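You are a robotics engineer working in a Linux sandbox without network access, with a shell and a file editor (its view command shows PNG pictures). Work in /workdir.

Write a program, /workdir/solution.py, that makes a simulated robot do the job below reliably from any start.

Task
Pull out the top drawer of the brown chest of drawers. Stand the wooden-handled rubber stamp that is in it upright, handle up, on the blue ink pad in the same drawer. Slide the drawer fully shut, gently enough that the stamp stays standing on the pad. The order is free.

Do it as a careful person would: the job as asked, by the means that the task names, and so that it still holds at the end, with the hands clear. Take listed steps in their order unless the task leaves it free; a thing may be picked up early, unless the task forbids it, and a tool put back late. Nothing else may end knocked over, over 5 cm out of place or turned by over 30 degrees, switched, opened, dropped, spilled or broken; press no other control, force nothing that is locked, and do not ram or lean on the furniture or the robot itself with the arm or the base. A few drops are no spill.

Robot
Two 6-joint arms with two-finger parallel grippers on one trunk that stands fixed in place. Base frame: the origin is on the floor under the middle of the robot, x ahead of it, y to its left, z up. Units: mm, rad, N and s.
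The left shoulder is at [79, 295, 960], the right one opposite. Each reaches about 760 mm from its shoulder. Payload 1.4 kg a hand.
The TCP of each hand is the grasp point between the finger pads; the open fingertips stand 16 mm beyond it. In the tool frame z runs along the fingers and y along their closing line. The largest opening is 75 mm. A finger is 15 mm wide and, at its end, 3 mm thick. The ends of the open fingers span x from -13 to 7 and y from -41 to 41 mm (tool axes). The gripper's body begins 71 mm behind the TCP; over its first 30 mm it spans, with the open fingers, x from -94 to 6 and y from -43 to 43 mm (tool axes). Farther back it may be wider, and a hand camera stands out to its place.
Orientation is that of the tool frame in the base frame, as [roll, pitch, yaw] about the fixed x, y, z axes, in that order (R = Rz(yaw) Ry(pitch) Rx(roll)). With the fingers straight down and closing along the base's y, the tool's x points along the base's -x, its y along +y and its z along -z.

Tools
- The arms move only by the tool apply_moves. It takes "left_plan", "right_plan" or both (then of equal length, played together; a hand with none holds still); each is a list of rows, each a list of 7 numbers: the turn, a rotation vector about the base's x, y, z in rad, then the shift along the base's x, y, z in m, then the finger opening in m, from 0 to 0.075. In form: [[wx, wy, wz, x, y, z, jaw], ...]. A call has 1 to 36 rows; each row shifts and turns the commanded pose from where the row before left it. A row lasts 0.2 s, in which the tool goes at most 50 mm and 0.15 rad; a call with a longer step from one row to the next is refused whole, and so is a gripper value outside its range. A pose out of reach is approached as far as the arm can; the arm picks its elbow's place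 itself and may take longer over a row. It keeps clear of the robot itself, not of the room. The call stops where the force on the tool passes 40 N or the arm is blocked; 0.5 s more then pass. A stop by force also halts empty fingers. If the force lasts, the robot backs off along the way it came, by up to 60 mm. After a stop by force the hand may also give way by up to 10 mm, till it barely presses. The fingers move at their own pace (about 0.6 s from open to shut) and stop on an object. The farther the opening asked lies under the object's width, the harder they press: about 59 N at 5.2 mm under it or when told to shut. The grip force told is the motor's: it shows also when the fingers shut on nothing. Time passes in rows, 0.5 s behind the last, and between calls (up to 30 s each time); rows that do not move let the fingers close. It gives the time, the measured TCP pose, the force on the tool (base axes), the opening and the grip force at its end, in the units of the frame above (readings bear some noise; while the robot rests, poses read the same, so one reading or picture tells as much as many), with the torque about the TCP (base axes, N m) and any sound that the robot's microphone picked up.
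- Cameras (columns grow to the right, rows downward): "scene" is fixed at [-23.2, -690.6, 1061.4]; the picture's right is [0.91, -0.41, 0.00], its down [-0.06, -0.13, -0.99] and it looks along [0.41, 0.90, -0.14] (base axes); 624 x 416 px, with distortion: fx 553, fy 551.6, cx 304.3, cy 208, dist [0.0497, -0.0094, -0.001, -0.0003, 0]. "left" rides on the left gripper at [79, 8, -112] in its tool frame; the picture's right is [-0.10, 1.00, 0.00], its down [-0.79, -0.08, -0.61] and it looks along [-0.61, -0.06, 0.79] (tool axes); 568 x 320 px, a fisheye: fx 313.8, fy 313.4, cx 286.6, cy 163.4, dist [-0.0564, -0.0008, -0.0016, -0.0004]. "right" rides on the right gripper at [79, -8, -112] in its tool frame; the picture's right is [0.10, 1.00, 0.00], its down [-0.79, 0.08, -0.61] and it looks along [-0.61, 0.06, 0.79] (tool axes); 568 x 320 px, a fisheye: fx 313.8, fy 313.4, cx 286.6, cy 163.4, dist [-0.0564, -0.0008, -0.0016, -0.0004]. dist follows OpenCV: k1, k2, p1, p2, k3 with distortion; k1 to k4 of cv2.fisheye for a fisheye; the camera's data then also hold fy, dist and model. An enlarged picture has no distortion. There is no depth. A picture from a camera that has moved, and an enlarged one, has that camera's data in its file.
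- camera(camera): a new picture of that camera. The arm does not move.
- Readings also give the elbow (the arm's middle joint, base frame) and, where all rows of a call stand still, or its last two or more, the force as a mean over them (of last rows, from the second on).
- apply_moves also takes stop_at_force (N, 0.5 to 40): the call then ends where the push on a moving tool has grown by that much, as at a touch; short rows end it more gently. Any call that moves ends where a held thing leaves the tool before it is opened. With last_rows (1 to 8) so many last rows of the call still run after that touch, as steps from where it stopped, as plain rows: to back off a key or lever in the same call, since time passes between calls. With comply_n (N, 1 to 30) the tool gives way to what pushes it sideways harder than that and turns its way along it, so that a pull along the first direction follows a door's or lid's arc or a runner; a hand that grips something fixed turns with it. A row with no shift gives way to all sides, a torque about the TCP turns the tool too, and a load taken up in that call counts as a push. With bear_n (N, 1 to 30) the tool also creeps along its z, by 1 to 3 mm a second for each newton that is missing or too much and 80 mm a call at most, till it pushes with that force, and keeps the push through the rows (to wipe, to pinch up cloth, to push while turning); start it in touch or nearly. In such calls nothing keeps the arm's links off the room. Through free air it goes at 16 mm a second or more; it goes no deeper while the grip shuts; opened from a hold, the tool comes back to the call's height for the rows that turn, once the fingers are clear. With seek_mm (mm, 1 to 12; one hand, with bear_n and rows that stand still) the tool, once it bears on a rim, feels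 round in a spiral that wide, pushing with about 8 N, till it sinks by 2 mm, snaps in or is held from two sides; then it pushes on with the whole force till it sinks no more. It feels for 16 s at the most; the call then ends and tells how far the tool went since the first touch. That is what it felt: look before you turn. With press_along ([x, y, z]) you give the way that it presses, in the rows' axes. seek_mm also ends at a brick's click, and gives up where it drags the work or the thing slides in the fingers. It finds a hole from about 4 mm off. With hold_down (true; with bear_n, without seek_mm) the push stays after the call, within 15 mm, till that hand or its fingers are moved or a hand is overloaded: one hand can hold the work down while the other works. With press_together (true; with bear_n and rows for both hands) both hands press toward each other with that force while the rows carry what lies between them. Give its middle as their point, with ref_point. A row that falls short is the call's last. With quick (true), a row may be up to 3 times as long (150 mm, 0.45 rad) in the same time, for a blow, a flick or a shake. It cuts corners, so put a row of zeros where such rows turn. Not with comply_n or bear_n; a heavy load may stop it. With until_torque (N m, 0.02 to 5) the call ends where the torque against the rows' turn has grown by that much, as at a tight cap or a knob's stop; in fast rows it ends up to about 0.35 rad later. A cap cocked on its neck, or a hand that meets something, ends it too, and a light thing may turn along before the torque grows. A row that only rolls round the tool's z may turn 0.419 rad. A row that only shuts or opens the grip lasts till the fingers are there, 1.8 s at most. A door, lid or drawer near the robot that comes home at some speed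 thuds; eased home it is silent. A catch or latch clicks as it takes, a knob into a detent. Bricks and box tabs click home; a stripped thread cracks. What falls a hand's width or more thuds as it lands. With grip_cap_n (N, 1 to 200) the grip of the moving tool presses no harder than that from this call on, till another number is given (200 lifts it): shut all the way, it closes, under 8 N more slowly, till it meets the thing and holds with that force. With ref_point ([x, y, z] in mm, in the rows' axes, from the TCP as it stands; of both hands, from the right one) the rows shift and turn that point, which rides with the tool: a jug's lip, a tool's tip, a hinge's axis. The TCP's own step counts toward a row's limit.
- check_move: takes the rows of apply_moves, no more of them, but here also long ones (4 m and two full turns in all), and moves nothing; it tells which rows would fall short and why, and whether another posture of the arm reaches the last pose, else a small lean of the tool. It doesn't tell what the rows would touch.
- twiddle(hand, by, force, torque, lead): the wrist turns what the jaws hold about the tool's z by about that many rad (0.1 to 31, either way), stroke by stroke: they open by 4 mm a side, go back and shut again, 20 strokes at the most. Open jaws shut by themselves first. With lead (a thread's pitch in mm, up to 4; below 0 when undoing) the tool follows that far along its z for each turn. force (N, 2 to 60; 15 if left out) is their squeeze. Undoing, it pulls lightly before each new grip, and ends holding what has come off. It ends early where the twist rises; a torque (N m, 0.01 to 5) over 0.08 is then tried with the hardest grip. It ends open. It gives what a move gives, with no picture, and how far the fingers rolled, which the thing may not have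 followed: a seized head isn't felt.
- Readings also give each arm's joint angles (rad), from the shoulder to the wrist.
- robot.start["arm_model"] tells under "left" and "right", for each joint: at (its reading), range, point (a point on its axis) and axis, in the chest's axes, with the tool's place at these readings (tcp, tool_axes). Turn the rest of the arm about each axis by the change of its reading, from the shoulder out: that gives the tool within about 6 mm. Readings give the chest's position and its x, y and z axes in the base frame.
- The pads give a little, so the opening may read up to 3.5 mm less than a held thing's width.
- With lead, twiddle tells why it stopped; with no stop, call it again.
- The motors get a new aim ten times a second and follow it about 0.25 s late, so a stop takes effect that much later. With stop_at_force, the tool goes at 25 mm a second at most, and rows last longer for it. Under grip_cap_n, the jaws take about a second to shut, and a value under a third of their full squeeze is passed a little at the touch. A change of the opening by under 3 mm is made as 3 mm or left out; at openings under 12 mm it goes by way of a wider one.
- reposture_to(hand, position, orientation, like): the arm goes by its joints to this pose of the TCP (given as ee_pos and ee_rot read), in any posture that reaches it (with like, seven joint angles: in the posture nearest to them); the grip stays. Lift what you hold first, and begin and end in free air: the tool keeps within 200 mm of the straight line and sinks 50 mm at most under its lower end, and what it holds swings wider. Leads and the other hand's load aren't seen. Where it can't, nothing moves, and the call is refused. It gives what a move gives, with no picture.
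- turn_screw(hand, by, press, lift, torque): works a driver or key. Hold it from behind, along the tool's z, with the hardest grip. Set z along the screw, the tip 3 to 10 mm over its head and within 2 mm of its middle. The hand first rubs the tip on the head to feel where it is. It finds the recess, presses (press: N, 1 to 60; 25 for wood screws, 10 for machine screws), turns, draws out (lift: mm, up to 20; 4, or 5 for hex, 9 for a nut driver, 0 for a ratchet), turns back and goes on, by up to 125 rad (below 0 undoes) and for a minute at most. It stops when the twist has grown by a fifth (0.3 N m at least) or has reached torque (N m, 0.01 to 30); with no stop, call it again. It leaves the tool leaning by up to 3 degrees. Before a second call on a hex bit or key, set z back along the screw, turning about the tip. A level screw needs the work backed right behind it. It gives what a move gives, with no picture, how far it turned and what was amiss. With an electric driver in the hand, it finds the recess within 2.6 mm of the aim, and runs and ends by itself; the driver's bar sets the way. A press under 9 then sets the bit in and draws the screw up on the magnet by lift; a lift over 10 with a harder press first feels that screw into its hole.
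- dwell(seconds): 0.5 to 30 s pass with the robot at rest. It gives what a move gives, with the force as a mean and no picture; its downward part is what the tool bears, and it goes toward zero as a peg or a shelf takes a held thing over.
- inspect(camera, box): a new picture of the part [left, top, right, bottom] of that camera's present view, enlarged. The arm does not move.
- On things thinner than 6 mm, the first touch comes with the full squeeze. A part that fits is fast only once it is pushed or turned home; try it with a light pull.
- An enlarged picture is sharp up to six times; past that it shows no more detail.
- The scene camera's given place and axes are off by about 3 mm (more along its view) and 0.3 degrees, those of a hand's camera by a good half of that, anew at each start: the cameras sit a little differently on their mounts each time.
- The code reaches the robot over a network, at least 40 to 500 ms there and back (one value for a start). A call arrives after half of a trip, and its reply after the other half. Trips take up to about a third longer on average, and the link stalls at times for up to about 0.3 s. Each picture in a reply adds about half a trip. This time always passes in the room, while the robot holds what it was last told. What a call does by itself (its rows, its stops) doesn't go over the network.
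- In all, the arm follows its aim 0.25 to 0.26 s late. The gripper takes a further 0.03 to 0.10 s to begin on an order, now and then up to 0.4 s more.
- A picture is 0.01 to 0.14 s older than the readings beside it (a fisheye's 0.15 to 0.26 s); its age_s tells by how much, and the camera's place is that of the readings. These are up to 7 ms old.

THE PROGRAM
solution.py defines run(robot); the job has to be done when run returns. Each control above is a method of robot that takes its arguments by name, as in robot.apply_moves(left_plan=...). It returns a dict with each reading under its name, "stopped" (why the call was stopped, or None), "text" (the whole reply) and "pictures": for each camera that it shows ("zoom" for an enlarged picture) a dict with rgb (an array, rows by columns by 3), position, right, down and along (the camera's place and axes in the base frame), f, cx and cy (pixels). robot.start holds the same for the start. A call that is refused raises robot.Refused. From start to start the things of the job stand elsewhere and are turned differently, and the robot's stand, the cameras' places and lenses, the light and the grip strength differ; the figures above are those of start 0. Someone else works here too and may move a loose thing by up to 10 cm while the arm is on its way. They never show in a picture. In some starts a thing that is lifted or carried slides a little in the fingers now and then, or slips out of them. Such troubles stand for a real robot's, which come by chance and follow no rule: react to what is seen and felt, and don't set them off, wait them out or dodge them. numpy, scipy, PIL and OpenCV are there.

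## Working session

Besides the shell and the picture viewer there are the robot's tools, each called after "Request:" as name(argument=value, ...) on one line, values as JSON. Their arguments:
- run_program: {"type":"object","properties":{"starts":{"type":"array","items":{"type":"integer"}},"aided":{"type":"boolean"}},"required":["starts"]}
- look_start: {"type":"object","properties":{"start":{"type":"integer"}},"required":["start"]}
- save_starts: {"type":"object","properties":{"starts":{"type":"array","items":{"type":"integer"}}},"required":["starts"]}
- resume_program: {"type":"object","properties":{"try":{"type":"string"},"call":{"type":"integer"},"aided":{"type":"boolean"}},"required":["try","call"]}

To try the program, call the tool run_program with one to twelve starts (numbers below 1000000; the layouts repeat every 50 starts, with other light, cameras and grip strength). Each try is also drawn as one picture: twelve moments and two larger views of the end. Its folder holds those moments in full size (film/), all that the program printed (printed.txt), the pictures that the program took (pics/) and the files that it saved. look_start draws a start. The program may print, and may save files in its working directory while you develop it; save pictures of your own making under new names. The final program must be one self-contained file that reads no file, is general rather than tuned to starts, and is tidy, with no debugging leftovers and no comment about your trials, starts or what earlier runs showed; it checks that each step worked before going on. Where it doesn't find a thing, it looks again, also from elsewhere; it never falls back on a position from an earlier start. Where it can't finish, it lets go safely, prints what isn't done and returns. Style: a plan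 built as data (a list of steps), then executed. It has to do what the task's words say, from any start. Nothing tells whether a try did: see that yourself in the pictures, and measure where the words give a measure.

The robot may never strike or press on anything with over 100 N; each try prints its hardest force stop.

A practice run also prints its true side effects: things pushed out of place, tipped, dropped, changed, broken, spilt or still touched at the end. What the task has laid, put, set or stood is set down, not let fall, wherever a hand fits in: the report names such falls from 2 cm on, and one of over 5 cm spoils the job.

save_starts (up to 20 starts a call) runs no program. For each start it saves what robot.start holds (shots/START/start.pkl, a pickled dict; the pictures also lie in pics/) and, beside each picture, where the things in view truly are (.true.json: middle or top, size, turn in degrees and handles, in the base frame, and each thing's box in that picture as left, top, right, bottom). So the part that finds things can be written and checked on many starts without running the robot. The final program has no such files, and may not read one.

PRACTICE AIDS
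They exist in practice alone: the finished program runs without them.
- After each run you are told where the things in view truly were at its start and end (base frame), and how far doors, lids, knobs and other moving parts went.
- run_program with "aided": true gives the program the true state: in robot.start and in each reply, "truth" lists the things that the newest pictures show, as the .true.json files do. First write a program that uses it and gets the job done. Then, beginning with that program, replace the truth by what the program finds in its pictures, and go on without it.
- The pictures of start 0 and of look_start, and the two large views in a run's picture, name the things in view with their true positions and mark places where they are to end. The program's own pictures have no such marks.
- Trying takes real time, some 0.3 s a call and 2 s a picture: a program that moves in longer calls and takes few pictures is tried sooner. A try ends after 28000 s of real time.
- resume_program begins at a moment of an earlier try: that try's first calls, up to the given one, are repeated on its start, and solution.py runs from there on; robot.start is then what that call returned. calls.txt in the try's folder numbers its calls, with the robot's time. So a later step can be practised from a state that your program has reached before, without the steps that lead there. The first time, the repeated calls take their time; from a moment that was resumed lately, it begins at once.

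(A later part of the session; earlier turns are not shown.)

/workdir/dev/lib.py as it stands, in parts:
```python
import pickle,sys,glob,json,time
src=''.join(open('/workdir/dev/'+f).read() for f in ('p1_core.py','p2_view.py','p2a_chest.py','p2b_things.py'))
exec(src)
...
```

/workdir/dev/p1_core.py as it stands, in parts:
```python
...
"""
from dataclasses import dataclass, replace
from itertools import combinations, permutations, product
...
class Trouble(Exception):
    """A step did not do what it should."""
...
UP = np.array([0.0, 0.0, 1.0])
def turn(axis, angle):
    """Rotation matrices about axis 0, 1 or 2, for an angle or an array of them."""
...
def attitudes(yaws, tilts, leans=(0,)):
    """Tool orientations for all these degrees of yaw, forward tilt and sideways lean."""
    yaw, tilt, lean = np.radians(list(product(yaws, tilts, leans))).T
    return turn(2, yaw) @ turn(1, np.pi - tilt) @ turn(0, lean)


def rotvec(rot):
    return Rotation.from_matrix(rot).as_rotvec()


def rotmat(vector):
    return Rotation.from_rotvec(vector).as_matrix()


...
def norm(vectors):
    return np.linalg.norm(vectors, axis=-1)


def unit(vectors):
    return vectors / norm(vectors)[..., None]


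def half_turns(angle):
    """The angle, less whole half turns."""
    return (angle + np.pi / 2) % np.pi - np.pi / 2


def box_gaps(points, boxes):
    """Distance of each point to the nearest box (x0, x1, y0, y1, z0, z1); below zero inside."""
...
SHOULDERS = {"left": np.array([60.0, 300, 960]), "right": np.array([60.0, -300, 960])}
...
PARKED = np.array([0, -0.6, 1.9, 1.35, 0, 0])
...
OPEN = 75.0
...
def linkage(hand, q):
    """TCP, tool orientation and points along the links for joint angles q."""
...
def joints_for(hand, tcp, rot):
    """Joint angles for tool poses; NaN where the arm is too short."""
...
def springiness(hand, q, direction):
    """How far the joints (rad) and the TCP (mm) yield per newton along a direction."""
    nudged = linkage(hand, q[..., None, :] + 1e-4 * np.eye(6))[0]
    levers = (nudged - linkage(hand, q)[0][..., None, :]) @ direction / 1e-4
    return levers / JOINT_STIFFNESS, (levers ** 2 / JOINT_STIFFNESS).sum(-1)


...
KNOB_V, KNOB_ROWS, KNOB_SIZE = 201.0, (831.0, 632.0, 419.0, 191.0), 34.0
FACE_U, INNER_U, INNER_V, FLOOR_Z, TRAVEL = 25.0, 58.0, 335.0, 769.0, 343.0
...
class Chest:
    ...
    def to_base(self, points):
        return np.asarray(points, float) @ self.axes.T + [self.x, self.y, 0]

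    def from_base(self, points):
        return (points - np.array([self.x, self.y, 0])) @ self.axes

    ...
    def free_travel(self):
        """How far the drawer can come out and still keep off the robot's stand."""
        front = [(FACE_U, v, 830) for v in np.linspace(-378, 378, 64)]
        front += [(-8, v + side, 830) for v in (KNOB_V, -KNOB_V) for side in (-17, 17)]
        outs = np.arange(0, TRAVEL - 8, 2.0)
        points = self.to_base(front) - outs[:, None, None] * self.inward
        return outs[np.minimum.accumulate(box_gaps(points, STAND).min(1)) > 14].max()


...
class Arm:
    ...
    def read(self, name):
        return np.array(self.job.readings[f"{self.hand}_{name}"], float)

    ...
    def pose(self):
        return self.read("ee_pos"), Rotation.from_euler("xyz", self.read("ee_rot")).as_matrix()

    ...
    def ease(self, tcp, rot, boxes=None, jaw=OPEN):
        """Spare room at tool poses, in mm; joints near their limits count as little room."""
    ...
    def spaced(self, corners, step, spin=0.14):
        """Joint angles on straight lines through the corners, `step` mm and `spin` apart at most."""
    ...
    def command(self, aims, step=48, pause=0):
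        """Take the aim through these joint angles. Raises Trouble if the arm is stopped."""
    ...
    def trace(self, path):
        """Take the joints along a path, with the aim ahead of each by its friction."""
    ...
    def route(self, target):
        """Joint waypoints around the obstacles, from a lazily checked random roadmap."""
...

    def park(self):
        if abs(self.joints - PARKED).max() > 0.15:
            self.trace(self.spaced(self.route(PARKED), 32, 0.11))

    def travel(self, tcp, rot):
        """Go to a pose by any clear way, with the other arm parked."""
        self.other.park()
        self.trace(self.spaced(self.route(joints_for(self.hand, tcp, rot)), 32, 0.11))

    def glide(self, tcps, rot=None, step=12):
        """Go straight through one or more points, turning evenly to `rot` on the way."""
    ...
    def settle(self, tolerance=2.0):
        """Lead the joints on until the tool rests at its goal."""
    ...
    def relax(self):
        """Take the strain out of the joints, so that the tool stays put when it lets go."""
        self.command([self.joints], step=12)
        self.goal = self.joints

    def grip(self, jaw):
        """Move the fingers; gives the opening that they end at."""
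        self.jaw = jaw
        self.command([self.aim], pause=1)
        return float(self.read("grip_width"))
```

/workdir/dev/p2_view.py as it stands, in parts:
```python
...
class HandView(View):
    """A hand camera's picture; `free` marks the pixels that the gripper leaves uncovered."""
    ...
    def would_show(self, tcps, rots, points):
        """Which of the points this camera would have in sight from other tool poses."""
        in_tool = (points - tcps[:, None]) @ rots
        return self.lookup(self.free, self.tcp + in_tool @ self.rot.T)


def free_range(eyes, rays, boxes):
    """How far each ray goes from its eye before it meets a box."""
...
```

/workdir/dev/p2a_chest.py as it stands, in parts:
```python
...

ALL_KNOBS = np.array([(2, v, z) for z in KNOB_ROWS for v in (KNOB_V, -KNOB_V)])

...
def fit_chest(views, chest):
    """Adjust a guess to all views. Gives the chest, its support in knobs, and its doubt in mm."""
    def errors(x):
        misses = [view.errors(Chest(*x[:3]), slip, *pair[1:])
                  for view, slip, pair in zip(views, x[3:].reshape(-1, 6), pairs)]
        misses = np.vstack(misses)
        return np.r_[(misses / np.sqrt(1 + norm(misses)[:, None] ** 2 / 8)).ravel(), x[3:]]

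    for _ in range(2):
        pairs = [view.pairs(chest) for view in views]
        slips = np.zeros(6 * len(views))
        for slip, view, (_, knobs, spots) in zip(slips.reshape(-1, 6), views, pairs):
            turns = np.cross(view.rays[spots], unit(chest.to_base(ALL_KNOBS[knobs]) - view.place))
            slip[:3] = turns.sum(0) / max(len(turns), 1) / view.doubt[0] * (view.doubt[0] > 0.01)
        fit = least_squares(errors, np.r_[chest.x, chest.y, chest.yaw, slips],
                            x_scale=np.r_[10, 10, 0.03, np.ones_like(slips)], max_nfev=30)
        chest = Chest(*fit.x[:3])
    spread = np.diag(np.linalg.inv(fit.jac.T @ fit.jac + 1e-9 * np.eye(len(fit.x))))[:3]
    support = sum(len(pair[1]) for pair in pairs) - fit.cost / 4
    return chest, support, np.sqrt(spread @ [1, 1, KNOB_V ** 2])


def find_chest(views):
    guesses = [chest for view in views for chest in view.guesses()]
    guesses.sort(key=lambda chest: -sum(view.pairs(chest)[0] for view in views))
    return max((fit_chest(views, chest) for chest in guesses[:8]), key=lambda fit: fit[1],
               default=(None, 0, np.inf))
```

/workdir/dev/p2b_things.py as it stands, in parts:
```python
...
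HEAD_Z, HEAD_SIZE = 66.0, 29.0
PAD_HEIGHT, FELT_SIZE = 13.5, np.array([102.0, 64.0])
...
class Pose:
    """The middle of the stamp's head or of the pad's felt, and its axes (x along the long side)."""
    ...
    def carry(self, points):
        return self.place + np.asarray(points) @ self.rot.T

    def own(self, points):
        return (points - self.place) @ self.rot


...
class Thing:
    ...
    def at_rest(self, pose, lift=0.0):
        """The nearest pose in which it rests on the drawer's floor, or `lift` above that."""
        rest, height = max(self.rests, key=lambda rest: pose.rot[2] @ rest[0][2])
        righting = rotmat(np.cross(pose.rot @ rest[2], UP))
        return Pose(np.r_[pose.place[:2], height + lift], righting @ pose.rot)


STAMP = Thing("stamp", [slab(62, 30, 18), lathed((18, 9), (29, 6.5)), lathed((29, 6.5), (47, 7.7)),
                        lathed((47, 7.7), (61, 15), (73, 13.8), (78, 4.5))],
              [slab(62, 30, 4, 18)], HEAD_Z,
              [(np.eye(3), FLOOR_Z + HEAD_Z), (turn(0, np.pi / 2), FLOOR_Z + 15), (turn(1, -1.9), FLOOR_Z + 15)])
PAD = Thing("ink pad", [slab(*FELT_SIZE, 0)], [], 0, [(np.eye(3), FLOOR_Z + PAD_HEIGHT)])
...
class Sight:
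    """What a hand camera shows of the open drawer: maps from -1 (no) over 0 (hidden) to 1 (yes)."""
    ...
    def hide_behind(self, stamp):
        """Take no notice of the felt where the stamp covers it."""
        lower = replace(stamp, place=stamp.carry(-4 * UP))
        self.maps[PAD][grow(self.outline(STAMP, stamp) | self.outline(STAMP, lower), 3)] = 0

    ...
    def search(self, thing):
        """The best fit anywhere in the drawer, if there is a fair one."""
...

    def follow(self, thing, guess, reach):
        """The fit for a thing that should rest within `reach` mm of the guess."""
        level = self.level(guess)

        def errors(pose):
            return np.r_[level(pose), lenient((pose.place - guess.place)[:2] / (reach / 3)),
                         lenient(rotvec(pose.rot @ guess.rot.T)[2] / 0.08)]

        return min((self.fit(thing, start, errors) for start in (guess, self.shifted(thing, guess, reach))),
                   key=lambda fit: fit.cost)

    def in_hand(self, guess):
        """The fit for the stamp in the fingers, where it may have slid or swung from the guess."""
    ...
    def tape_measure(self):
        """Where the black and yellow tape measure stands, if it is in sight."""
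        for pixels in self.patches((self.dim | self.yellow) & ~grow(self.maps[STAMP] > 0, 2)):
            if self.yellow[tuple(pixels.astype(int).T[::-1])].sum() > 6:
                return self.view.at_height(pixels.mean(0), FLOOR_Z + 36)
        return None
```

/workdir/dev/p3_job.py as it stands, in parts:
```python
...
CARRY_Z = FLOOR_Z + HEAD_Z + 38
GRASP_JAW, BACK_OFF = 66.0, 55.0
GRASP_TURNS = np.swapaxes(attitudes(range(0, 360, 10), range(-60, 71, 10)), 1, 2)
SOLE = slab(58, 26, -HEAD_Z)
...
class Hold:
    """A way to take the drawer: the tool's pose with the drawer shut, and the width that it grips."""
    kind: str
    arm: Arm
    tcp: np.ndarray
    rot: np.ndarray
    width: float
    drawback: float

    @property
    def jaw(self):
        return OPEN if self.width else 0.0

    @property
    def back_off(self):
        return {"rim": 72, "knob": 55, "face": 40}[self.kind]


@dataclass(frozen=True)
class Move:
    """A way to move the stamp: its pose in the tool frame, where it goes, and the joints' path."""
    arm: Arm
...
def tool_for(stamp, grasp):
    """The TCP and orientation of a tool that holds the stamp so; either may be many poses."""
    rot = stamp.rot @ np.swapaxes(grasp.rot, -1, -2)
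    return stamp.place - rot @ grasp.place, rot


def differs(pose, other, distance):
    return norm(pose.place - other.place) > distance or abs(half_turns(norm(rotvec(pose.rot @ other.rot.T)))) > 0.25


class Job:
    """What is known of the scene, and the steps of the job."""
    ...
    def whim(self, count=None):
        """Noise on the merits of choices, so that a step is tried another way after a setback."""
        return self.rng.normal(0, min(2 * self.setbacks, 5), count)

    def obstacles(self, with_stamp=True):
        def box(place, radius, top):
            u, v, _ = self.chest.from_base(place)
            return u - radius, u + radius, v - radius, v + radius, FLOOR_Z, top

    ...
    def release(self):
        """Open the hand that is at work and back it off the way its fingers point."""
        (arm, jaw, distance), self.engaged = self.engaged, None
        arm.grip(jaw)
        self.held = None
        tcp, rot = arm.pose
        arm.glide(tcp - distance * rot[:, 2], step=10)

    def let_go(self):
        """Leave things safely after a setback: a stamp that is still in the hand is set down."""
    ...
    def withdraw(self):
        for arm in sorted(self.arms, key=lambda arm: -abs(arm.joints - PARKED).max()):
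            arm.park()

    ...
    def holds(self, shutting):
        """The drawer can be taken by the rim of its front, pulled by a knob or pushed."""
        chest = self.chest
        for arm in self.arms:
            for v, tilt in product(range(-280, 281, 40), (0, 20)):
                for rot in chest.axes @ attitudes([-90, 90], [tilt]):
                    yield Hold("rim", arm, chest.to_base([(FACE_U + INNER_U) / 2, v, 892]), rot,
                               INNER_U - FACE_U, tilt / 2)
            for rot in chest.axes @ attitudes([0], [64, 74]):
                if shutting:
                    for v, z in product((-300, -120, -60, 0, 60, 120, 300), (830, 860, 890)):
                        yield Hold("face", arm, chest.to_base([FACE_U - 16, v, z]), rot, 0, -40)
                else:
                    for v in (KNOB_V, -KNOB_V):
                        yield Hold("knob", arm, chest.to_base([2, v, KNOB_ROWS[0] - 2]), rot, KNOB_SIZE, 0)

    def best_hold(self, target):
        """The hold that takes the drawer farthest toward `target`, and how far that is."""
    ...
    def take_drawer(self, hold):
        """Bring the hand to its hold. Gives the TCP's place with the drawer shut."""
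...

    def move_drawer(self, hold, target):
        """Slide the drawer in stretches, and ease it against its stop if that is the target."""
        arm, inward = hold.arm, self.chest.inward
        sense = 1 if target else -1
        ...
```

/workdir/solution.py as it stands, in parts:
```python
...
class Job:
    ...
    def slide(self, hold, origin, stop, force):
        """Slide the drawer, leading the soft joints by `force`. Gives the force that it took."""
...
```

```bash
cd /workdir/dev && python - <<'E'
s=open('p3_job.py').read()
s=s[:s.index("    def move_drawer(self, hold, target):")]
s=s.replace('''    width: float
    drawback: float

    @property
    def jaw(self):
        return OPEN if self.width else 0.0

    @property
    def back_off(self):
        return {"rim": 72, "knob": 55, "face": 40}[self.kind]
''','''    drawback: float

    @property
    def width(self):
        return {"rim": INNER_U - FACE_U, "knob": KNOB_SIZE, "face": 0}[self.kind]

    @property
    def back_off(self):
        return {"rim": 72, "knob": 55, "face": 40}[self.kind]

    @property
    def jaw(self):
        return OPEN if self.width else 0.0
''').replace("the tool's pose with the drawer shut, and the width that it grips.","by which part, and the tool's pose there with the drawer shut.")
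s=s.replace('''892]), rot,
                               INNER_U - FACE_U, tilt / 2)''','892]), rot, tilt / 2)').replace("rot, 0, -40)","rot, -40)").replace("rot, KNOB_SIZE, 0)","rot, 0)")
s+='''    def slide(self, hold, origin, distance, force):
        """Slide the drawer out (in, below zero), leading the soft joints by a force of that sign.

        Gives the force that it took.
        """
        arm, inward, stop = hold.arm, self.chest.inward, self.chest.out + distance
        outs = np.linspace(self.chest.out, stop, 4)[1:]
        q = joints_for(arm.hand, origin - outs[:, None] * inward, hold.rot)
        lead, give = springiness(arm.hand, q, -inward)
        try:
            arm.command(q + force * lead, step=8)
        finally:
            self.chest = replace(self.chest, out=(origin - arm.pose[0]) @ inward)
        return force + (stop - self.chest.out) / give[-1]

    def ease_out(self, hold, origin, force):
        """Pull a little harder at a time, until the drawer stays at its stop."""
        enough = min(force + 8, 34)
        while force < enough:
            if self.chest.out > TRAVEL + 40:
                raise Trouble("the drawer did not come with the hand")
            force = self.slide(hold, origin, 0, force + 2.5)

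    def ease_home(self, hold, origin, force):
        """Push a little harder at a time, until the catch has taken and the drawer stays."""
        while force > -36 and self.chest.out > -40:
            before = self.chest.out
            force = self.slide(hold, origin, 0, force - 2)
            push = -hold.arm.read("force") @ self.chest.inward
            if self.clicked and (push > 24 or before - self.chest.out < 2):
                return
        raise Trouble("the drawer's catch did not take")

    def move_drawer(self, hold, target):
        """Take hold, slide the drawer to the target in stretches and let go of it."""
        origin = self.take_drawer(hold)
        self.stamp = self.pad = self.tape = None
        sense, stop = 1 if target > max(self.chest.out, 0) else -1, np.clip(target, 22, TRAVEL - 10)
        force = 9.0 * sense
        while sense * (stop - self.chest.out) > 6:
            if abs(force) > 32:
                raise Trouble("the drawer does not slide")
            stretch = min(abs(stop - self.chest.out), 50, 2.5 * (36 - abs(force)))
            force = self.slide(hold, origin, sense * stretch, force)
        if target == 0:
            self.ease_home(hold, origin, force)
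        elif target == TRAVEL:
            self.ease_out(hold, origin, force)
        hold.arm.relax()
        measured = (origin - hold.arm.pose[0]) @ self.chest.inward - 3 * sense
        self.chest = replace(self.chest, out=target if target in (0, TRAVEL) else measured)
        self.release()

    def open_drawer(self):
        target = self.chest.free_travel()
        for _ in range(4):
            hold, reach = self.best_hold(target) if self.chest.out < target - 15 else (None, 0)
            if reach < self.chest.out + 15:
                break
            print('hold', hold.kind, hold.arm.hand, self.chest.from_base(hold.tcp), hold.rot[:, 2], reach)
            self.move_drawer(hold, reach)
        if self.chest.out < TRAVEL / 2:
            raise Trouble("no hand can pull it far enough")

    def shut_drawer(self):
        for _ in range(4):
            hold, reach = self.best_hold(0)
            if hold:
                print('hold', hold.kind, hold.arm.hand, self.chest.from_base(hold.tcp), hold.rot[:, 2], reach)
                self.move_drawer(hold, reach)
                if reach == 0:
                    return
        raise Trouble("no hand can push it home")

    # ------------------------------------------------------------ looking

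    def picture(self, arm):
        reply = self.call("camera", camera=arm.hand)
        return HandView(reply["pictures"][arm.hand], *arm.pose, float(arm.read("grip_width")))

    def look(self, arm, stamp=None):
        return Sight(self.picture(arm), self.chest, stamp)

    def in_sight(self, arm, tcps, rots, points):
        """Which of the points the arm's camera would see from each of these tool poses."""
        chest, eyes = self.chest, tcps + rots @ arm.camera.mount
        lines = (points - eyes[:, None]) @ chest.axes
        ranges = free_range(chest.from_base(eyes)[:, None], unit(lines), chest.obstacles())
        return arm.camera.would_show(tcps, rots, points) & (ranges > norm(lines))

    def face(self, points, aims, distances, worth=1.0, steep=0.0):
        """Take a camera to where it sees the most points. Gives its arm and the points in sight."""
        rots = attitudes(range(-135, 136, 15), (-35, -20, -5, 10, 25, 40))
        lines, options = np.outer(distances, [-0.34, 0, 0.94]), []
        for arm in self.arms:
            tcps = aims[:, None, None] - np.einsum("rij,dj->dri", rots, lines + arm.camera.mount)
            poses = np.broadcast_to(rots, tcps.shape + (3,))
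            ok = arm.ease(tcps, poses) > 20
            tcps, poses = tcps[ok], poses[ok]
            shown = self.in_sight(arm, tcps, poses, points)
            effort = abs(joints_for(arm.hand, tcps, poses) - arm.joints).max(-1)
            spans = tcps + poses @ arm.camera.mount - points.mean(0)
            merit = ((shown * worth).mean(-1) * (1 - 0.08 * effort + 0.01 * self.whim(len(tcps)))
                     * (300 * abs(spans[:, 2]) / norm(spans) ** 2) ** steep)
            options += zip(merit, [arm] * len(merit), tcps, poses, shown)
        if not options:
            raise Trouble("no hand can look there")
        _, arm, tcp, rot, shown = max(options, key=lambda option: option[0])
        arm.jaw = OPEN
        arm.travel(tcp, rot)
        return arm, shown

    def look_closely(self, place):
        middle = np.r_[place[:2], (place[2] + FLOOR_Z) / 2]
        ring = middle + 75 * turn(2, np.arange(12) * np.pi / 6)[..., 0]
        points = np.vstack([ring, (ring + middle) / 2, (ring + 2 * place) / 3])
        return self.look(self.face(points, points[:24:2], (220, 280, 340), steep=0.25)[0])

    def resting(self, stamp):
        """The stamp's pose made level, on the pad if it is over it and else on the drawer's floor."""
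        on_pad = self.pad and (abs(self.pad.own(stamp.place)[:2]) < FELT_SIZE / 2).all()
        return STAMP.at_rest(stamp, PAD_HEIGHT if on_pad else 0)

    def survey(self):
        """Look over the drawer from one place after another, and closely at whatever is spotted."""
        chest = self.chest
        cells = chest.to_base([(u - chest.out, v, FLOOR_Z + 20) for v in range(-315, 316, 35)
                               for u in range(80, int(chest.out) + 110, 35)])
        worth, hints, found, tapes = np.ones(len(cells)), {PAD: [], STAMP: []}, {}, []
        self.stamp = self.pad = None

        def scan(sight):
            place = sight.tape_measure()
            if place is not None:
                tapes.append((norm(place - sight.view.place), *place))
                self.tape = np.array(min(tapes)[1:])
            return sight.everything()

        for count in range(7):
            arm, shown = self.face(cells, cells[::7], (300, 380), worth)
            worth = worth * np.where(shown, 0.1, 1)
            for thing, fit in scan(self.look(arm)).items():
                hints[thing] = sorted(hints[thing] + [fit], key=lambda fit: fit.quality)
            for thing in (PAD, STAMP):
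                if count and hints[thing] and thing not in found:
                    fits = scan(self.look_closely(hints[thing].pop().pose.place))
                    print('close', thing.name, {k.name: round(f.quality, 2) for k, f in fits.items()})
                    if thing in fits and fits[thing].quality > 0.75 - 0.04 * count:
                        found[thing] = fits[thing].pose
                        if PAD in fits and fits[PAD].quality > 0.8:
                            found[PAD] = fits[PAD].pose
            if len(found) == 2:
                self.pad = PAD.at_rest(found[PAD])
                self.stamp = self.resting(found[STAMP])
                return
        raise Trouble(f"the {(PAD if STAMP in found else STAMP).name} is nowhere in sight")

    # ------------------------------------------------------------ planning the stamp's moves

    def grasp_room(self, arm, stamp, grasps):
        """Spare room for taking or leaving the stamp with each of these grasps."""
        tcps, rots = tool_for(stamp, grasps)
        boxes = self.obstacles(with_stamp=False)
        room = arm.ease(tcps, rots, boxes, GRASP_JAW).clip(None, 30)
        for shift in ((CARRY_Z - stamp.place[2]) * UP, -BACK_OFF * rots[..., 2]):
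            ok = room > 0
            room[ok] = np.minimum(room[ok], arm.ease((tcps + shift)[ok], rots[ok], boxes, GRASP_JAW))
        return room

    def takes(self, arm):
        """The grasps with which this arm can take the stamp, their room and their drawbacks."""
        stamp = self.stamp
        if self.held:
            grasp = self.held.grasp
            return replace(grasp, rot=grasp.rot[None]), np.array([30.0]), np.zeros(1)
        grasps = Pose(np.array([-3.0, 0, 0 if stamp.rot[2, 2] > 0.7 else 9]), GRASP_TURNS)
        room = self.grasp_room(arm, stamp, grasps)
        grasps = replace(grasps, rot=grasps.rot[room > 0])
        tcps, rots = tool_for(stamp, grasps)
        hidden = 1 - self.in_sight(arm, tcps, rots, stamp.carry(np.outer((0, -20, -45), UP))).mean(-1)
        effort = abs(joints_for(arm.hand, tcps, rots) - arm.joints).max(-1)
        slant = np.degrees(np.arccos(-grasps.rot[:, 2, 2]))
        return grasps, room[room > 0], (25 * hidden + 2 * effort + 0.15 * slant + 0.3 * (slant - 35).clip(0)
                                        + self.whim(len(tcps)))

    def pad_goals(self):
        """Poses of the stamp on the felt, each with its drawback; the far side may be out of reach."""
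        place = self.pad.place + HEAD_Z * UP
        return [(40 * abs(askew) + shift, Pose(place - shift * self.chest.inward, turn(2, self.pad.yaw + askew + flip)))
                for askew, flip, shift in product((0, -0.17, 0.17, -0.34, 0.34), (0, np.pi), (0, 10))]

    def floor_goals(self):
        """Poses on the drawer's floor from which the stamp is easier to take to the pad."""
        chest, pad = self.chest, self.pad
        spots = chest.to_base([(u - chest.out, v, FLOOR_Z + HEAD_Z) for v in range(-250, 251, 50)
                               for u in range(115, int(chest.out), 40)])
        spots = spots[(abs(pad.own(spots)) > [105, 158, np.inf]).any(1)]
        if self.tape is not None:
            spots = spots[norm(spots - self.tape) > 120]
        onward = np.zeros(len(spots))
        for arm in self.arms:
            grasps = Pose(np.array([-3.0, 0, 0]), GRASP_TURNS)
            room = self.grasp_room(arm, Pose(pad.place + HEAD_Z * UP, pad.rot), grasps)
            grasps = replace(grasps, rot=grasps.rot[room > 0])
            for i, spot in enumerate(spots):
                both = np.minimum(room[room > 0], self.grasp_room(arm, Pose(spot, pad.rot), grasps))
                onward[i] = max(onward[i], both.max(initial=0))
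        merit = onward - 0.02 * norm(spots - pad.place)
        return [(20 * abs(half_turns(askew)) - merit[i], Pose(spots[i], turn(2, pad.yaw + askew)))
                for i in np.argsort(-merit)[:8] if onward[i] > 0 for askew in np.arange(12) * np.pi / 6]

    def carry_path(self, arm, grasp, goal, need):
        """The joints' path for a low carry that keeps the arm and the stamp clear, if there is one."""
        start, boxes = self.stamp, self.obstacles(with_stamp=False)
        walls = [box for box in boxes if box[5] > FLOOR_Z]
        here, there = (np.r_[pose.place[:2], CARRY_Z] for pose in (start, goal))
        short = rotvec(goal.rot @ start.rot.T) + 1e-9
        for spin, detour in product((short, short - 2 * np.pi * unit(short)), (0, -50, 50, -100, 100)):
            count = int(max((norm(there - here) + 2 * abs(detour)) / 12, norm(spin) / 0.08)) + 2
            share = np.linspace(0, 1, count)[:, None]
            heads = here + share * (there - here) + np.sin(np.pi * share) * detour * self.chest.inward
            turns = rotmat(share * spin) @ start.rot
            tcps, rots = tool_for(Pose(heads, turns), grasp)
            gaps = box_gaps(self.chest.from_base(heads - 50 * turns[..., 2]), walls)
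            if (gaps.min() > min(45, gaps[0] - 1, gaps[-1] - 1)
                    and arm.ease(tcps, rots, boxes, HEAD_SIZE).min() > need):
                return joints_for(arm.hand, tcps, rots)
        return None

    def best_move(self):
        """The best move onto the pad, else to a better place on the floor."""
        takes = {arm: self.takes(arm) for arm in ([self.held.arm] if self.held else self.arms)}
        for goals in (self.pad_goals, self.floor_goals):
            options = []
            for (drawback, goal), (arm, (grasps, room, drawbacks)) in product(goals(), takes.items()):
                room = np.minimum(room, self.grasp_room(arm, goal, grasps))
                merit = room - drawback - drawbacks - 2 * norm(rotvec(goal.rot @ self.stamp.rot.T))
                options += [(merit[i], room[i], arm, replace(grasps, rot=grasps.rot[i]), goal)
                            for i in np.flatnonzero(room > 0)]
            for merit, room, arm, grasp, goal in sorted(options, key=lambda option: -option[0])[:100]:
                path = self.carry_path(arm, grasp, goal, 0.7 * min(room, 15) - 8 * bool(self.held))
                if path is not None:
                    print('move', arm.hand, goals.__name__, 'merit', round(merit), 'room', round(room), 'z', tool_for(self.stamp, grasp)[1][:, 2], tool_for(goal, grasp)[1][:, 2], self.chest.from_base(goal.place), round(np.degrees(half_turns(goal.yaw - self.pad.yaw))))
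                    return Move(arm, grasp, goal, path)
        raise Trouble("no hand can take the stamp to the pad")

    # ------------------------------------------------------------ moving the stamp

    def see_stamp(self, arm, guess, reach):
        """The stamp's pose as this hand's camera has it; the guess, if the drawer hides it."""
        sight = self.look(arm, guess)
        fit = sight.follow(STAMP, guess, reach)
        print('see_stamp', round(fit.match, 2), round(fit.shown, 2), fit.pose.place - guess.place)
        if fit.shown < 0.3:
            return guess
        if fit.match < 0.6:
            fit = sight.search(STAMP)
            if not fit or fit.quality < 0.55:
                raise Trouble("the stamp is not where it was")
        return Pose(fit.pose.place, STAMP.at_rest(fit.pose).rot)

    def see_held_stamp(self):
        """Measure anew how the stamp sits in the fingers. Gives the picture."""
        arm, grasp = self.held.arm, self.held.grasp
        if abs(arm.read("grip_width") - HEAD_SIZE) > 8:
            raise Trouble("the stamp slipped from the fingers")
        tcp, rot = arm.pose
        self.stamp = Pose(tcp + rot @ grasp.place, rot @ grasp.rot)
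        sight = self.look(arm, self.stamp)
        fit = sight.in_hand(self.stamp)
        print('held', round(fit.match, 2), round(fit.shown, 2), (fit.pose.place - self.stamp.place) @ rot, np.degrees(rotvec(fit.pose.rot @ self.stamp.rot.T) @ rot))
        if fit.quality > 0.4:
            self.stamp = fit.pose
            self.held = replace(self.held, grasp=Pose((fit.pose.place - tcp) @ rot, rot.T @ fit.pose.rot))
        sight.hide_behind(self.stamp)
        return sight

    def see_pad(self, sight, guess):
        """The pad's pose as this picture has it; the guess, if too little of it is in sight."""
        fit = sight.follow(PAD, guess, 30)
        print('see_pad', round(fit.match, 2), round(fit.shown, 2), fit.pose.place - guess.place)
        if fit.shown < 0.15:
            return guess
        if fit.match < 0.6:
            fit = sight.search(PAD)
            if not fit or fit.match < 0.6:
                raise Trouble("the ink pad is not where it was")
        return PAD.at_rest(fit.pose)

    def take_stamp(self):
        for _ in range(3):
            move, planned = self.best_move(), self.stamp
            arm, (tcp, rot) = move.arm, tool_for(planned, move.grasp)
            arm.jaw = GRASP_JAW
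            arm.travel(tcp - BACK_OFF * rot[:, 2], rot)
            arm.settle(3)
            seen = self.see_stamp(arm, planned, 45)
            if not differs(seen, planned, 30):
                break
            self.stamp = self.resting(seen)
        self.engaged = arm, GRASP_JAW, BACK_OFF
        tcp = seen.place - rot @ move.grasp.place
        arm.glide(tcp - 40 * rot[:, 2], rot, step=8)
        for _ in range(3):
            arm.glide(tcp, rot, step=8)
            arm.settle()
            expected, seen = seen, self.see_stamp(arm, seen, 15)
            if norm(seen.place - expected.place) > 20:
                raise Trouble("the stamp has moved")
            tcp = seen.place - rot @ move.grasp.place
            if norm(tcp - arm.pose[0]) < 3.5:
                break
        if abs(arm.grip(0) - HEAD_SIZE) > 5:
            raise Trouble("the fingers missed the stamp's head")
        if norm(self.pad.place - seen.place) < 120:
            self.pad = PAD.at_rest(replace(self.pad, place=self.pad.place + seen.place - planned.place))
        tcp, rot = arm.pose
        self.held = replace(move, grasp=Pose(move.grasp.place, rot.T @ seen.rot))
        arm.glide(tcp + (CARRY_Z - planned.place[2]) * UP, step=6)
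        self.see_held_stamp()

    def set_down(self, height):
        """Lower the stamp until it bears; the TCP should then be at about this height."""
        arm = self.held.arm
        place = arm.pose[0]
        while place[2] > height - 25:
            place = place - 5 * UP
            arm.glide(place, step=3)
            if arm.pose[0][2] - place[2] > (4 if place[2] < height + 3 else 8):
                return
        raise Trouble("the stamp did not touch down")

    def put_stamp(self):
        arm = self.held.arm
        for _ in range(3):
            move, planned = self.best_move(), Pose(*tool_for(self.stamp, self.held.grasp))
            before = Pose(*tool_for(move.goal, self.held.grasp))
            arm.trace(np.vstack([arm.joints, move.path]))
            arm.settle()
            sight, goal = self.see_held_stamp(), move.goal
            if goal.place[2] > FLOOR_Z + HEAD_Z + 1:
                expected, self.pad = self.pad, self.see_pad(sight, self.pad)
                goal = replace(goal, place=goal.place + self.pad.place - expected.place)
            tool = Pose(*tool_for(goal, self.held.grasp))
            if not differs(tool, before, 20):
                break
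        arm.glide([np.r_[tool.place[:2], arm.pose[0][2]], tool.place + 10 * UP], tool.rot, step=4)
        arm.settle()
        self.set_down(tool.place[2])
        arm.relax()
        self.stamp = goal
        self.release()

    def check_stamp(self):
        """Look from above whether the stamp is upright, with its sole on the felt."""
        if self.stamp.place[2] < FLOOR_Z + HEAD_Z + 1:
            raise Trouble("the stamp had to be set down on the way")
        self.placings += 1
        sight = self.look_closely(self.stamp.place)
        fit = sight.follow(STAMP, self.stamp, 45)
        print('check', round(fit.match, 2), round(fit.shown, 2), round(fit.oddity, 1), fit.pose.place - self.stamp.place, np.degrees(fit.pose.rot[:2, 2]))
        if fit.match < 0.6 or fit.shown < 0.3 or fit.pose.rot[2, 2] < 0.97:
            raise Trouble("the stamp does not stand where it was put")
        sight.hide_behind(fit.pose)
        pad = self.see_pad(sight, PAD.at_rest(replace(self.pad, place=self.pad.place + fit.pose.place - self.stamp.place)))
        sole = fit.pose.carry(SOLE)
        print('RESULT', pad.own(sole.mean(0)), (abs(pad.own(sole)[:, :2]) - FELT_SIZE / 2).max())
        if (abs(pad.own(sole)[:, :2]) - FELT_SIZE / 2).max() > 3 * self.placings:
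            raise Trouble("the stamp overhangs the felt")
        self.clicked = False


@dataclass(frozen=True)
class Step:
    """A step of the plan; after a setback the plan goes on from `back` steps before it."""
    what: str
    action: object
    tries: int
    back: int = 0


PLAN = [
    Step("find the chest of drawers", Job.locate_chest, tries=2),
    Step("pull out the top drawer", Job.open_drawer, tries=4),
    Step("find the stamp and the ink pad", Job.survey, tries=3),
    Step("pick up the stamp", Job.take_stamp, tries=5, back=1),
    Step("stand the stamp on the pad", Job.put_stamp, tries=4, back=2),
    Step("see that the stamp stands on the felt", Job.check_stamp, tries=5, back=3),
    Step("slide the drawer shut", Job.shut_drawer, tries=4),
    Step("take the hands clear", Job.withdraw, tries=2),
]


def run(robot):
    job, failures, index = Job(robot), Counter(), 0
    while index < len(PLAN):
        step = PLAN[index]
        try:
            step.action(job)
            index += 1
        except Trouble as trouble:
            print(f"Could not {step.what}: {trouble}.")
            job.let_go()
            job.setbacks += 1
            failures[step] += 1
            if failures[step] == step.tries:
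                with suppress(Trouble):
                    job.withdraw()
                print("Not done:", "; ".join(step.what for step in PLAN[index - step.back:]))
                return
            index -= step.back
    print("The stamp stands on the ink pad and the drawer is shut.")
'''
open('p3_job.py','w').write(s)

s=open('p1_core.py').read()
s=s.replace("from dataclasses import","from collections import Counter\nfrom contextlib import suppress\nfrom dataclasses import")
s=s.replace("outs = np.arange(0, TRAVEL - 8, 2.0)","outs = np.arange(TRAVEL + 1)")
s=s.replace('''    def park(self):
        if abs(self.joints - PARKED).max() > 0.15:
            self.trace(self.spaced(self.route(PARKED), 32, 0.11))
''','''    def park(self, swing=0.0):
        parked = PARKED + swing * np.eye(6)[0]
        if abs(self.joints - parked).max() > 0.15:
            self.trace(self.spaced(self.route(parked), 32, 0.11))
''')
open('p1_core.py','w').write(s)

s=open('p2a_chest.py').read()
s=s.replace('''    spread = np.diag(np.linalg.inv(fit.jac.T @ fit.jac + 1e-9 * np.eye(len(fit.x))))[:3]
    support = sum(len(pair[1]) for pair in pairs) - fit.cost / 4
    return chest, support, np.sqrt(spread @ [1, 1, KNOB_V ** 2])
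''','''    return chest, sum(len(pair[1]) for pair in pairs) - fit.cost / 4
''').replace("Gives the chest, its support in knobs, and its doubt in mm.","Gives the chest and how many knobs bear it out.").replace('''key=lambda fit: fit[1],
               default=(None, 0, np.inf))''','key=lambda fit: fit[1], default=(None, 0))').replace("[(2, v, z) for z","[(0, v, z) for z")
open('p2a_chest.py','w').write(s)

s=open('p2b_things.py').read()
s=s.replace('''    def follow(self,''','''    def everything(self):
        """The fits for those of the stamp and the pad that are in sight."""
        stamp = self.search(STAMP)
        if stamp and stamp.quality > 0.5:
            self.hide_behind(stamp.pose)
        return {thing: fit for thing, fit in ((STAMP, stamp), (PAD, self.search(PAD))) if fit}

    def follow(self,''')
open('p2b_things.py','w').write(s)
E
cat > dbg1.py <<'E'


import builtins, pickle, time, traceback, inspect
np.set_printoptions(precision=1, suppress=True, linewidth=170)
_out = open('out.txt', 'w')
def print(*a, **k):
    builtins.print(*a, file=_out, flush=True)
    if str(a[0]).startswith(('Could', 'Not', 'The', 'Trace', 'RESULT')): builtins.print(*a)
LOG = []
_call = Job.call
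def call(self, name, **kw):
    r = _call(self, name, **kw)
    tag = '/'.join(f.function for f in inspect.stack()[1:6])
    LOG.append((tag, r, dict(hand=[h for h in SHOULDERS if h + '_plan' in kw], chest=self.chest and (self.chest.x, self.chest.y, self.chest.yaw, self.chest.out),
        stamp=self.stamp and (self.stamp.place, self.stamp.rot), pad=self.pad and (self.pad.place, self.pad.rot), tape=self.tape, held=self.held and (self.held.grasp.place, self.held.grasp.rot))))
    if name == 'apply_moves':
        a = [a for a in self.arms if a.hand + '_plan' in kw][0]
        g = linkage(a.hand, a.goal)
        print(f"  {len(LOG)} t={r['clock']:.0f} {a.hand[0]} {'/'.join(tag.split('/')[1:4])} n={len(kw[a.hand + '_plan'])} at", a.pose[0], 'off', a.pose[0] - g[0], 'F', a.read('force'), 'w', a.read('grip_width'), r['stopped'] or '', [(k, r[k]) for k in r if 'reach' in k or 'sound' in k or 'hear' in k] or '')
    else:
        print(f"  {len(LOG)} {name} {tag}", [(t['name'][:8], t.get('now', t['centre']), t.get('tilt', '')) for t in r.get('truth', []) if t['name'] in ('top chest drawer', 'size stamp', 'ink pad')] or '')
    return r
Job.call = call
def _traced(step):
    def action(job):
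        print('STEP', step.what); step.action(job); c = job.chest
        print('STATE', np.round([c.x, c.y, np.degrees(c.yaw), c.out], 1), *[(c.from_base(p.place), round(np.degrees(p.yaw))) for p in (job.stamp, job.pad) if p], job.tape is not None and c.from_base(job.tape))
    return replace(step, action=action)
PLAN = [_traced(s) for s in PLAN]
_run = run
def run(robot):
    try:
        _run(robot)
    except Exception:
        print(traceback.format_exc())
    finally:
        pickle.dump(LOG, open('log.pkl', 'wb'))
E
cat > build.sh <<'E'
cd /workdir/dev; cat p1_core.py p2_view.py p2a_chest.py p2b_things.py p3_job.py dbg1.py "$@" > ../solution.py; python -c "import ast;ast.parse(open('/workdir/solution.py').read())"
E
sh build.sh; head -c 300 p2_view.py; tail -n 3 p1_core.py
```

```text
# ---------------------------------------------------------------- pictures

# Corners of a finger (y counts from its inner face) and of the gripper's body, in the tool frame.
FINGER_CORNERS = np.array([[(x, y, z) for x in xs for y in (0, thick)] for xs, thick, z in
                           [((7,         self.jaw = jaw
        self.command([self.aim], pause=1)
        return float(self.read("grip_width"))
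```

Request:
run_program(starts=[0,2,17,22], aided=true)

```text
start 0: the program ran to its end; ended at 321 s after 138 calls; force stops 0; side effects: none; picture: runs/019_start0/film.png
truly, at the start (base frame, mm): top chest drawer middle [755.0, 0.0, 810.0], slid to 0.0 (shut 0.0, open 343.0); heel strap middle [650.0, 190.0, 1015.0], turned to 0.0 degrees (shut 0.0, open 150.0); heel strap middle [650.0, 280.0, 1015.0], turned to 0.0 degrees (shut 0.0, open 150.0); left finished sandal middle [701.0, 191.0, 991.0], turned 0.0 degrees; right finished sandal middle [701.0, 279.0, 991.0], turned 0.0 degrees
truly, at the end (base frame, mm): top chest drawer middle [755.0, 0.0, 810.0], slid to -0.0 (shut 0.0, open 343.0); size stamp middle [784.0, 67.0, 822.0], turned 24.0 degrees; ink pad middle [798.0, 28.0, 777.0], turned -155.0 degrees; heel strap middle [650.0, 280.0, 1015.0], turned to 0.0 degrees (shut 0.0, open 150.0); heel strap middle [650.0, 190.0, 1015.0], turned to 0.0 degrees (shut 0.0, open 150.0)
truly, parts that move: top chest drawer slides from 0 (shut) to 343 (open) mm: 0 at the start, 0 to 343 on the way, -0 at the end; heel strap turns from 0 (shut) to 150 (open) degrees: 0 at the start, 0 to 0 on the way, 0 at the end; heel strap turns from 0 (shut) to 150 (open) degrees: 0 at the start, 0 to 0 on the way, 0 at the end; second chest drawer slides from 0 (shut) to 343 (open) mm: 0 at the start, 0 to 0 on the way, 0 at the end; kitchen scale tare button slides from 0 (shut) to 2 (open) mm: -0 at the start, -0 to -0 on the way, -0 at the end
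Could not see that the stamp stands on the felt: the stamp had to be set down on the way.
RESULT [1.6 1.8 2.8] -16.832182594131005
The stamp stands on the ink pad and the drawer is shut.

start 2: the program ran to its end; ended at 236 s after 108 calls; force stops 0; side effects: none; picture: runs/019_start2/film.png
truly, at the start (base frame, mm): top chest drawer middle [805.0, 0.0, 810.0], slid to 0.0 (shut 0.0, open 343.0); heel strap middle [700.0, 280.0, 1015.0], turned to 0.0 degrees (shut 0.0, open 150.0); heel strap middle [700.0, 190.0, 1015.0], turned to 0.0 degrees (shut 0.0, open 150.0)
truly, at the end (base frame, mm): top chest drawer middle [804.0, 0.0, 810.0], slid to 0.3 (shut 0.0, open 343.0); size stamp middle [806.0, 147.0, 822.0], turned 152.0 degrees; ink pad middle [822.0, 178.0, 777.0], turned -28.0 degrees
truly, parts that move: top chest drawer slides from 0 (shut) to 343 (open) mm: 0 at the start, 0 to 343 on the way, 0.3 at the end; heel strap turns from 0 (shut) to 150 (open) degrees: 0 at the start, 0 to 0 on the way, 0 at the end; heel strap turns from 0 (shut) to 150 (open) degrees: 0 at the start, 0 to 0 on the way, 0 at the end; second chest drawer slides from 0 (shut) to 343 (open) mm: 0 at the start, 0 to 0 on the way, 0 at the end; heel strap turns from 0 (shut) to 150 (open) degrees: 0 at the start, 0 to 0 on the way, 0 at the end
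RESULT [ 0.1  1.2 -1.5] -17.254613655728832
The stamp stands on the ink pad and the drawer is shut.

start 17: the program ran to its end; ended at 267 s after 112 calls; force stops 0; side effects: none; picture: runs/019_start17/film.png
truly, at the start (base frame, mm): top chest drawer middle [805.0, 100.0, 810.0], slid to 0.0 (shut 0.0, open 343.0); heel strap middle [700.0, 290.0, 1015.0], turned to 0.0 degrees (shut 0.0, open 150.0); heel strap middle [700.0, 380.0, 1015.0], turned to 0.0 degrees (shut 0.0, open 150.0)
truly, at the end (base frame, mm): top chest drawer middle [805.0, 100.0, 810.0], slid to -0.0 (shut 0.0, open 343.0); size stamp middle [885.0, 290.0, 822.0], turned -177.0 degrees; ink pad middle [907.0, 255.0, 777.0], turned -154.0 degrees
truly, parts that move: top chest drawer slides from 0 (shut) to 343 (open) mm: 0 at the start, 0 to 343 on the way, -0 at the end; heel strap turns from 0 (shut) to 150 (open) degrees: 0 at the start, 0 to 0 on the way, 0 at the end; heel strap turns from 0 (shut) to 150 (open) degrees: 0 at the start, 0 to 0 on the way, 0 at the end; second chest drawer slides from 0 (shut) to 343 (open) mm: 0 at the start, 0 to 0 on the way, 0 at the end; heel strap turns from 0 (shut) to 150 (open) degrees: 0 at the start, 0 to 0 on the way, 0 at the end
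Could not pick up the stamp: no hand can take the stamp to the pad.
RESULT [-5.1  4.8  2.8] -4.413875952386025
The stamp stands on the ink pad and the drawer is shut.

start 22: the program ran to its end; ended at 254 s after 102 calls; force stops 1, the hardest at 40 N; side effects: none; picture: runs/019_start22/film.png
truly, at the start (base frame, mm): top chest drawer middle [705.0, -100.0, 810.0], slid to 0.0 (shut 0.0, open 343.0); heel strap middle [600.0, 180.0, 1015.0], turned to 0.0 degrees (shut 0.0, open 150.0); heel strap middle [600.0, 90.0, 1015.0], turned to 0.0 degrees (shut 0.0, open 150.0); right finished sandal middle [651.0, 179.0, 991.0], turned 0.0 degrees; left finished sandal middle [651.0, 91.0, 991.0], turned 0.0 degrees; index card middle [670.0, -180.0, 951.0], turned -90.0 degrees; marker pen middle [630.0, -370.0, 959.0], turned -80.0 degrees
truly, at the end (base frame, mm): top chest drawer middle [705.0, -100.0, 810.0], slid to -0.0 (shut 0.0, open 343.0); size stamp middle [786.0, 57.0, 822.0], turned 179.0 degrees; ink pad middle [786.0, 23.0, 777.0], turned 179.0 degrees; heel strap middle [600.0, 180.0, 1015.0], turned to 0.0 degrees (shut 0.0, open 150.0); marker pen middle [630.0, -370.0, 959.0], turned -80.0 degrees; heel strap middle [600.0, 90.0, 1015.0], turned to 0.0 degrees (shut 0.0, open 150.0)
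truly, parts that move: top chest drawer slides from 0 (shut) to 343 (open) mm: 0 at the start, 0 to 343 on the way, -0 at the end; heel strap turns from 0 (shut) to 150 (open) degrees: 0 at the start, 0 to 0 on the way, 0 at the end; heel strap turns from 0 (shut) to 150 (open) degrees: 0 at the start, 0 to 0 on the way, 0 at the end; second chest drawer slides from 0 (shut) to 343 (open) mm: 0 at the start, 0 to 0 on the way, 0 at the end
RESULT [ 0.4 -0.7  0.8] -17.98551266032906
Could not slide the drawer shut: the left arm was stopped (stopped in row 3 (left hand): the force on the tool passed its limit at 40 N (the readings are from after the stop); the commanded pose is now the measured one).
The stamp stands on the ink pad and the drawer is shut.
```

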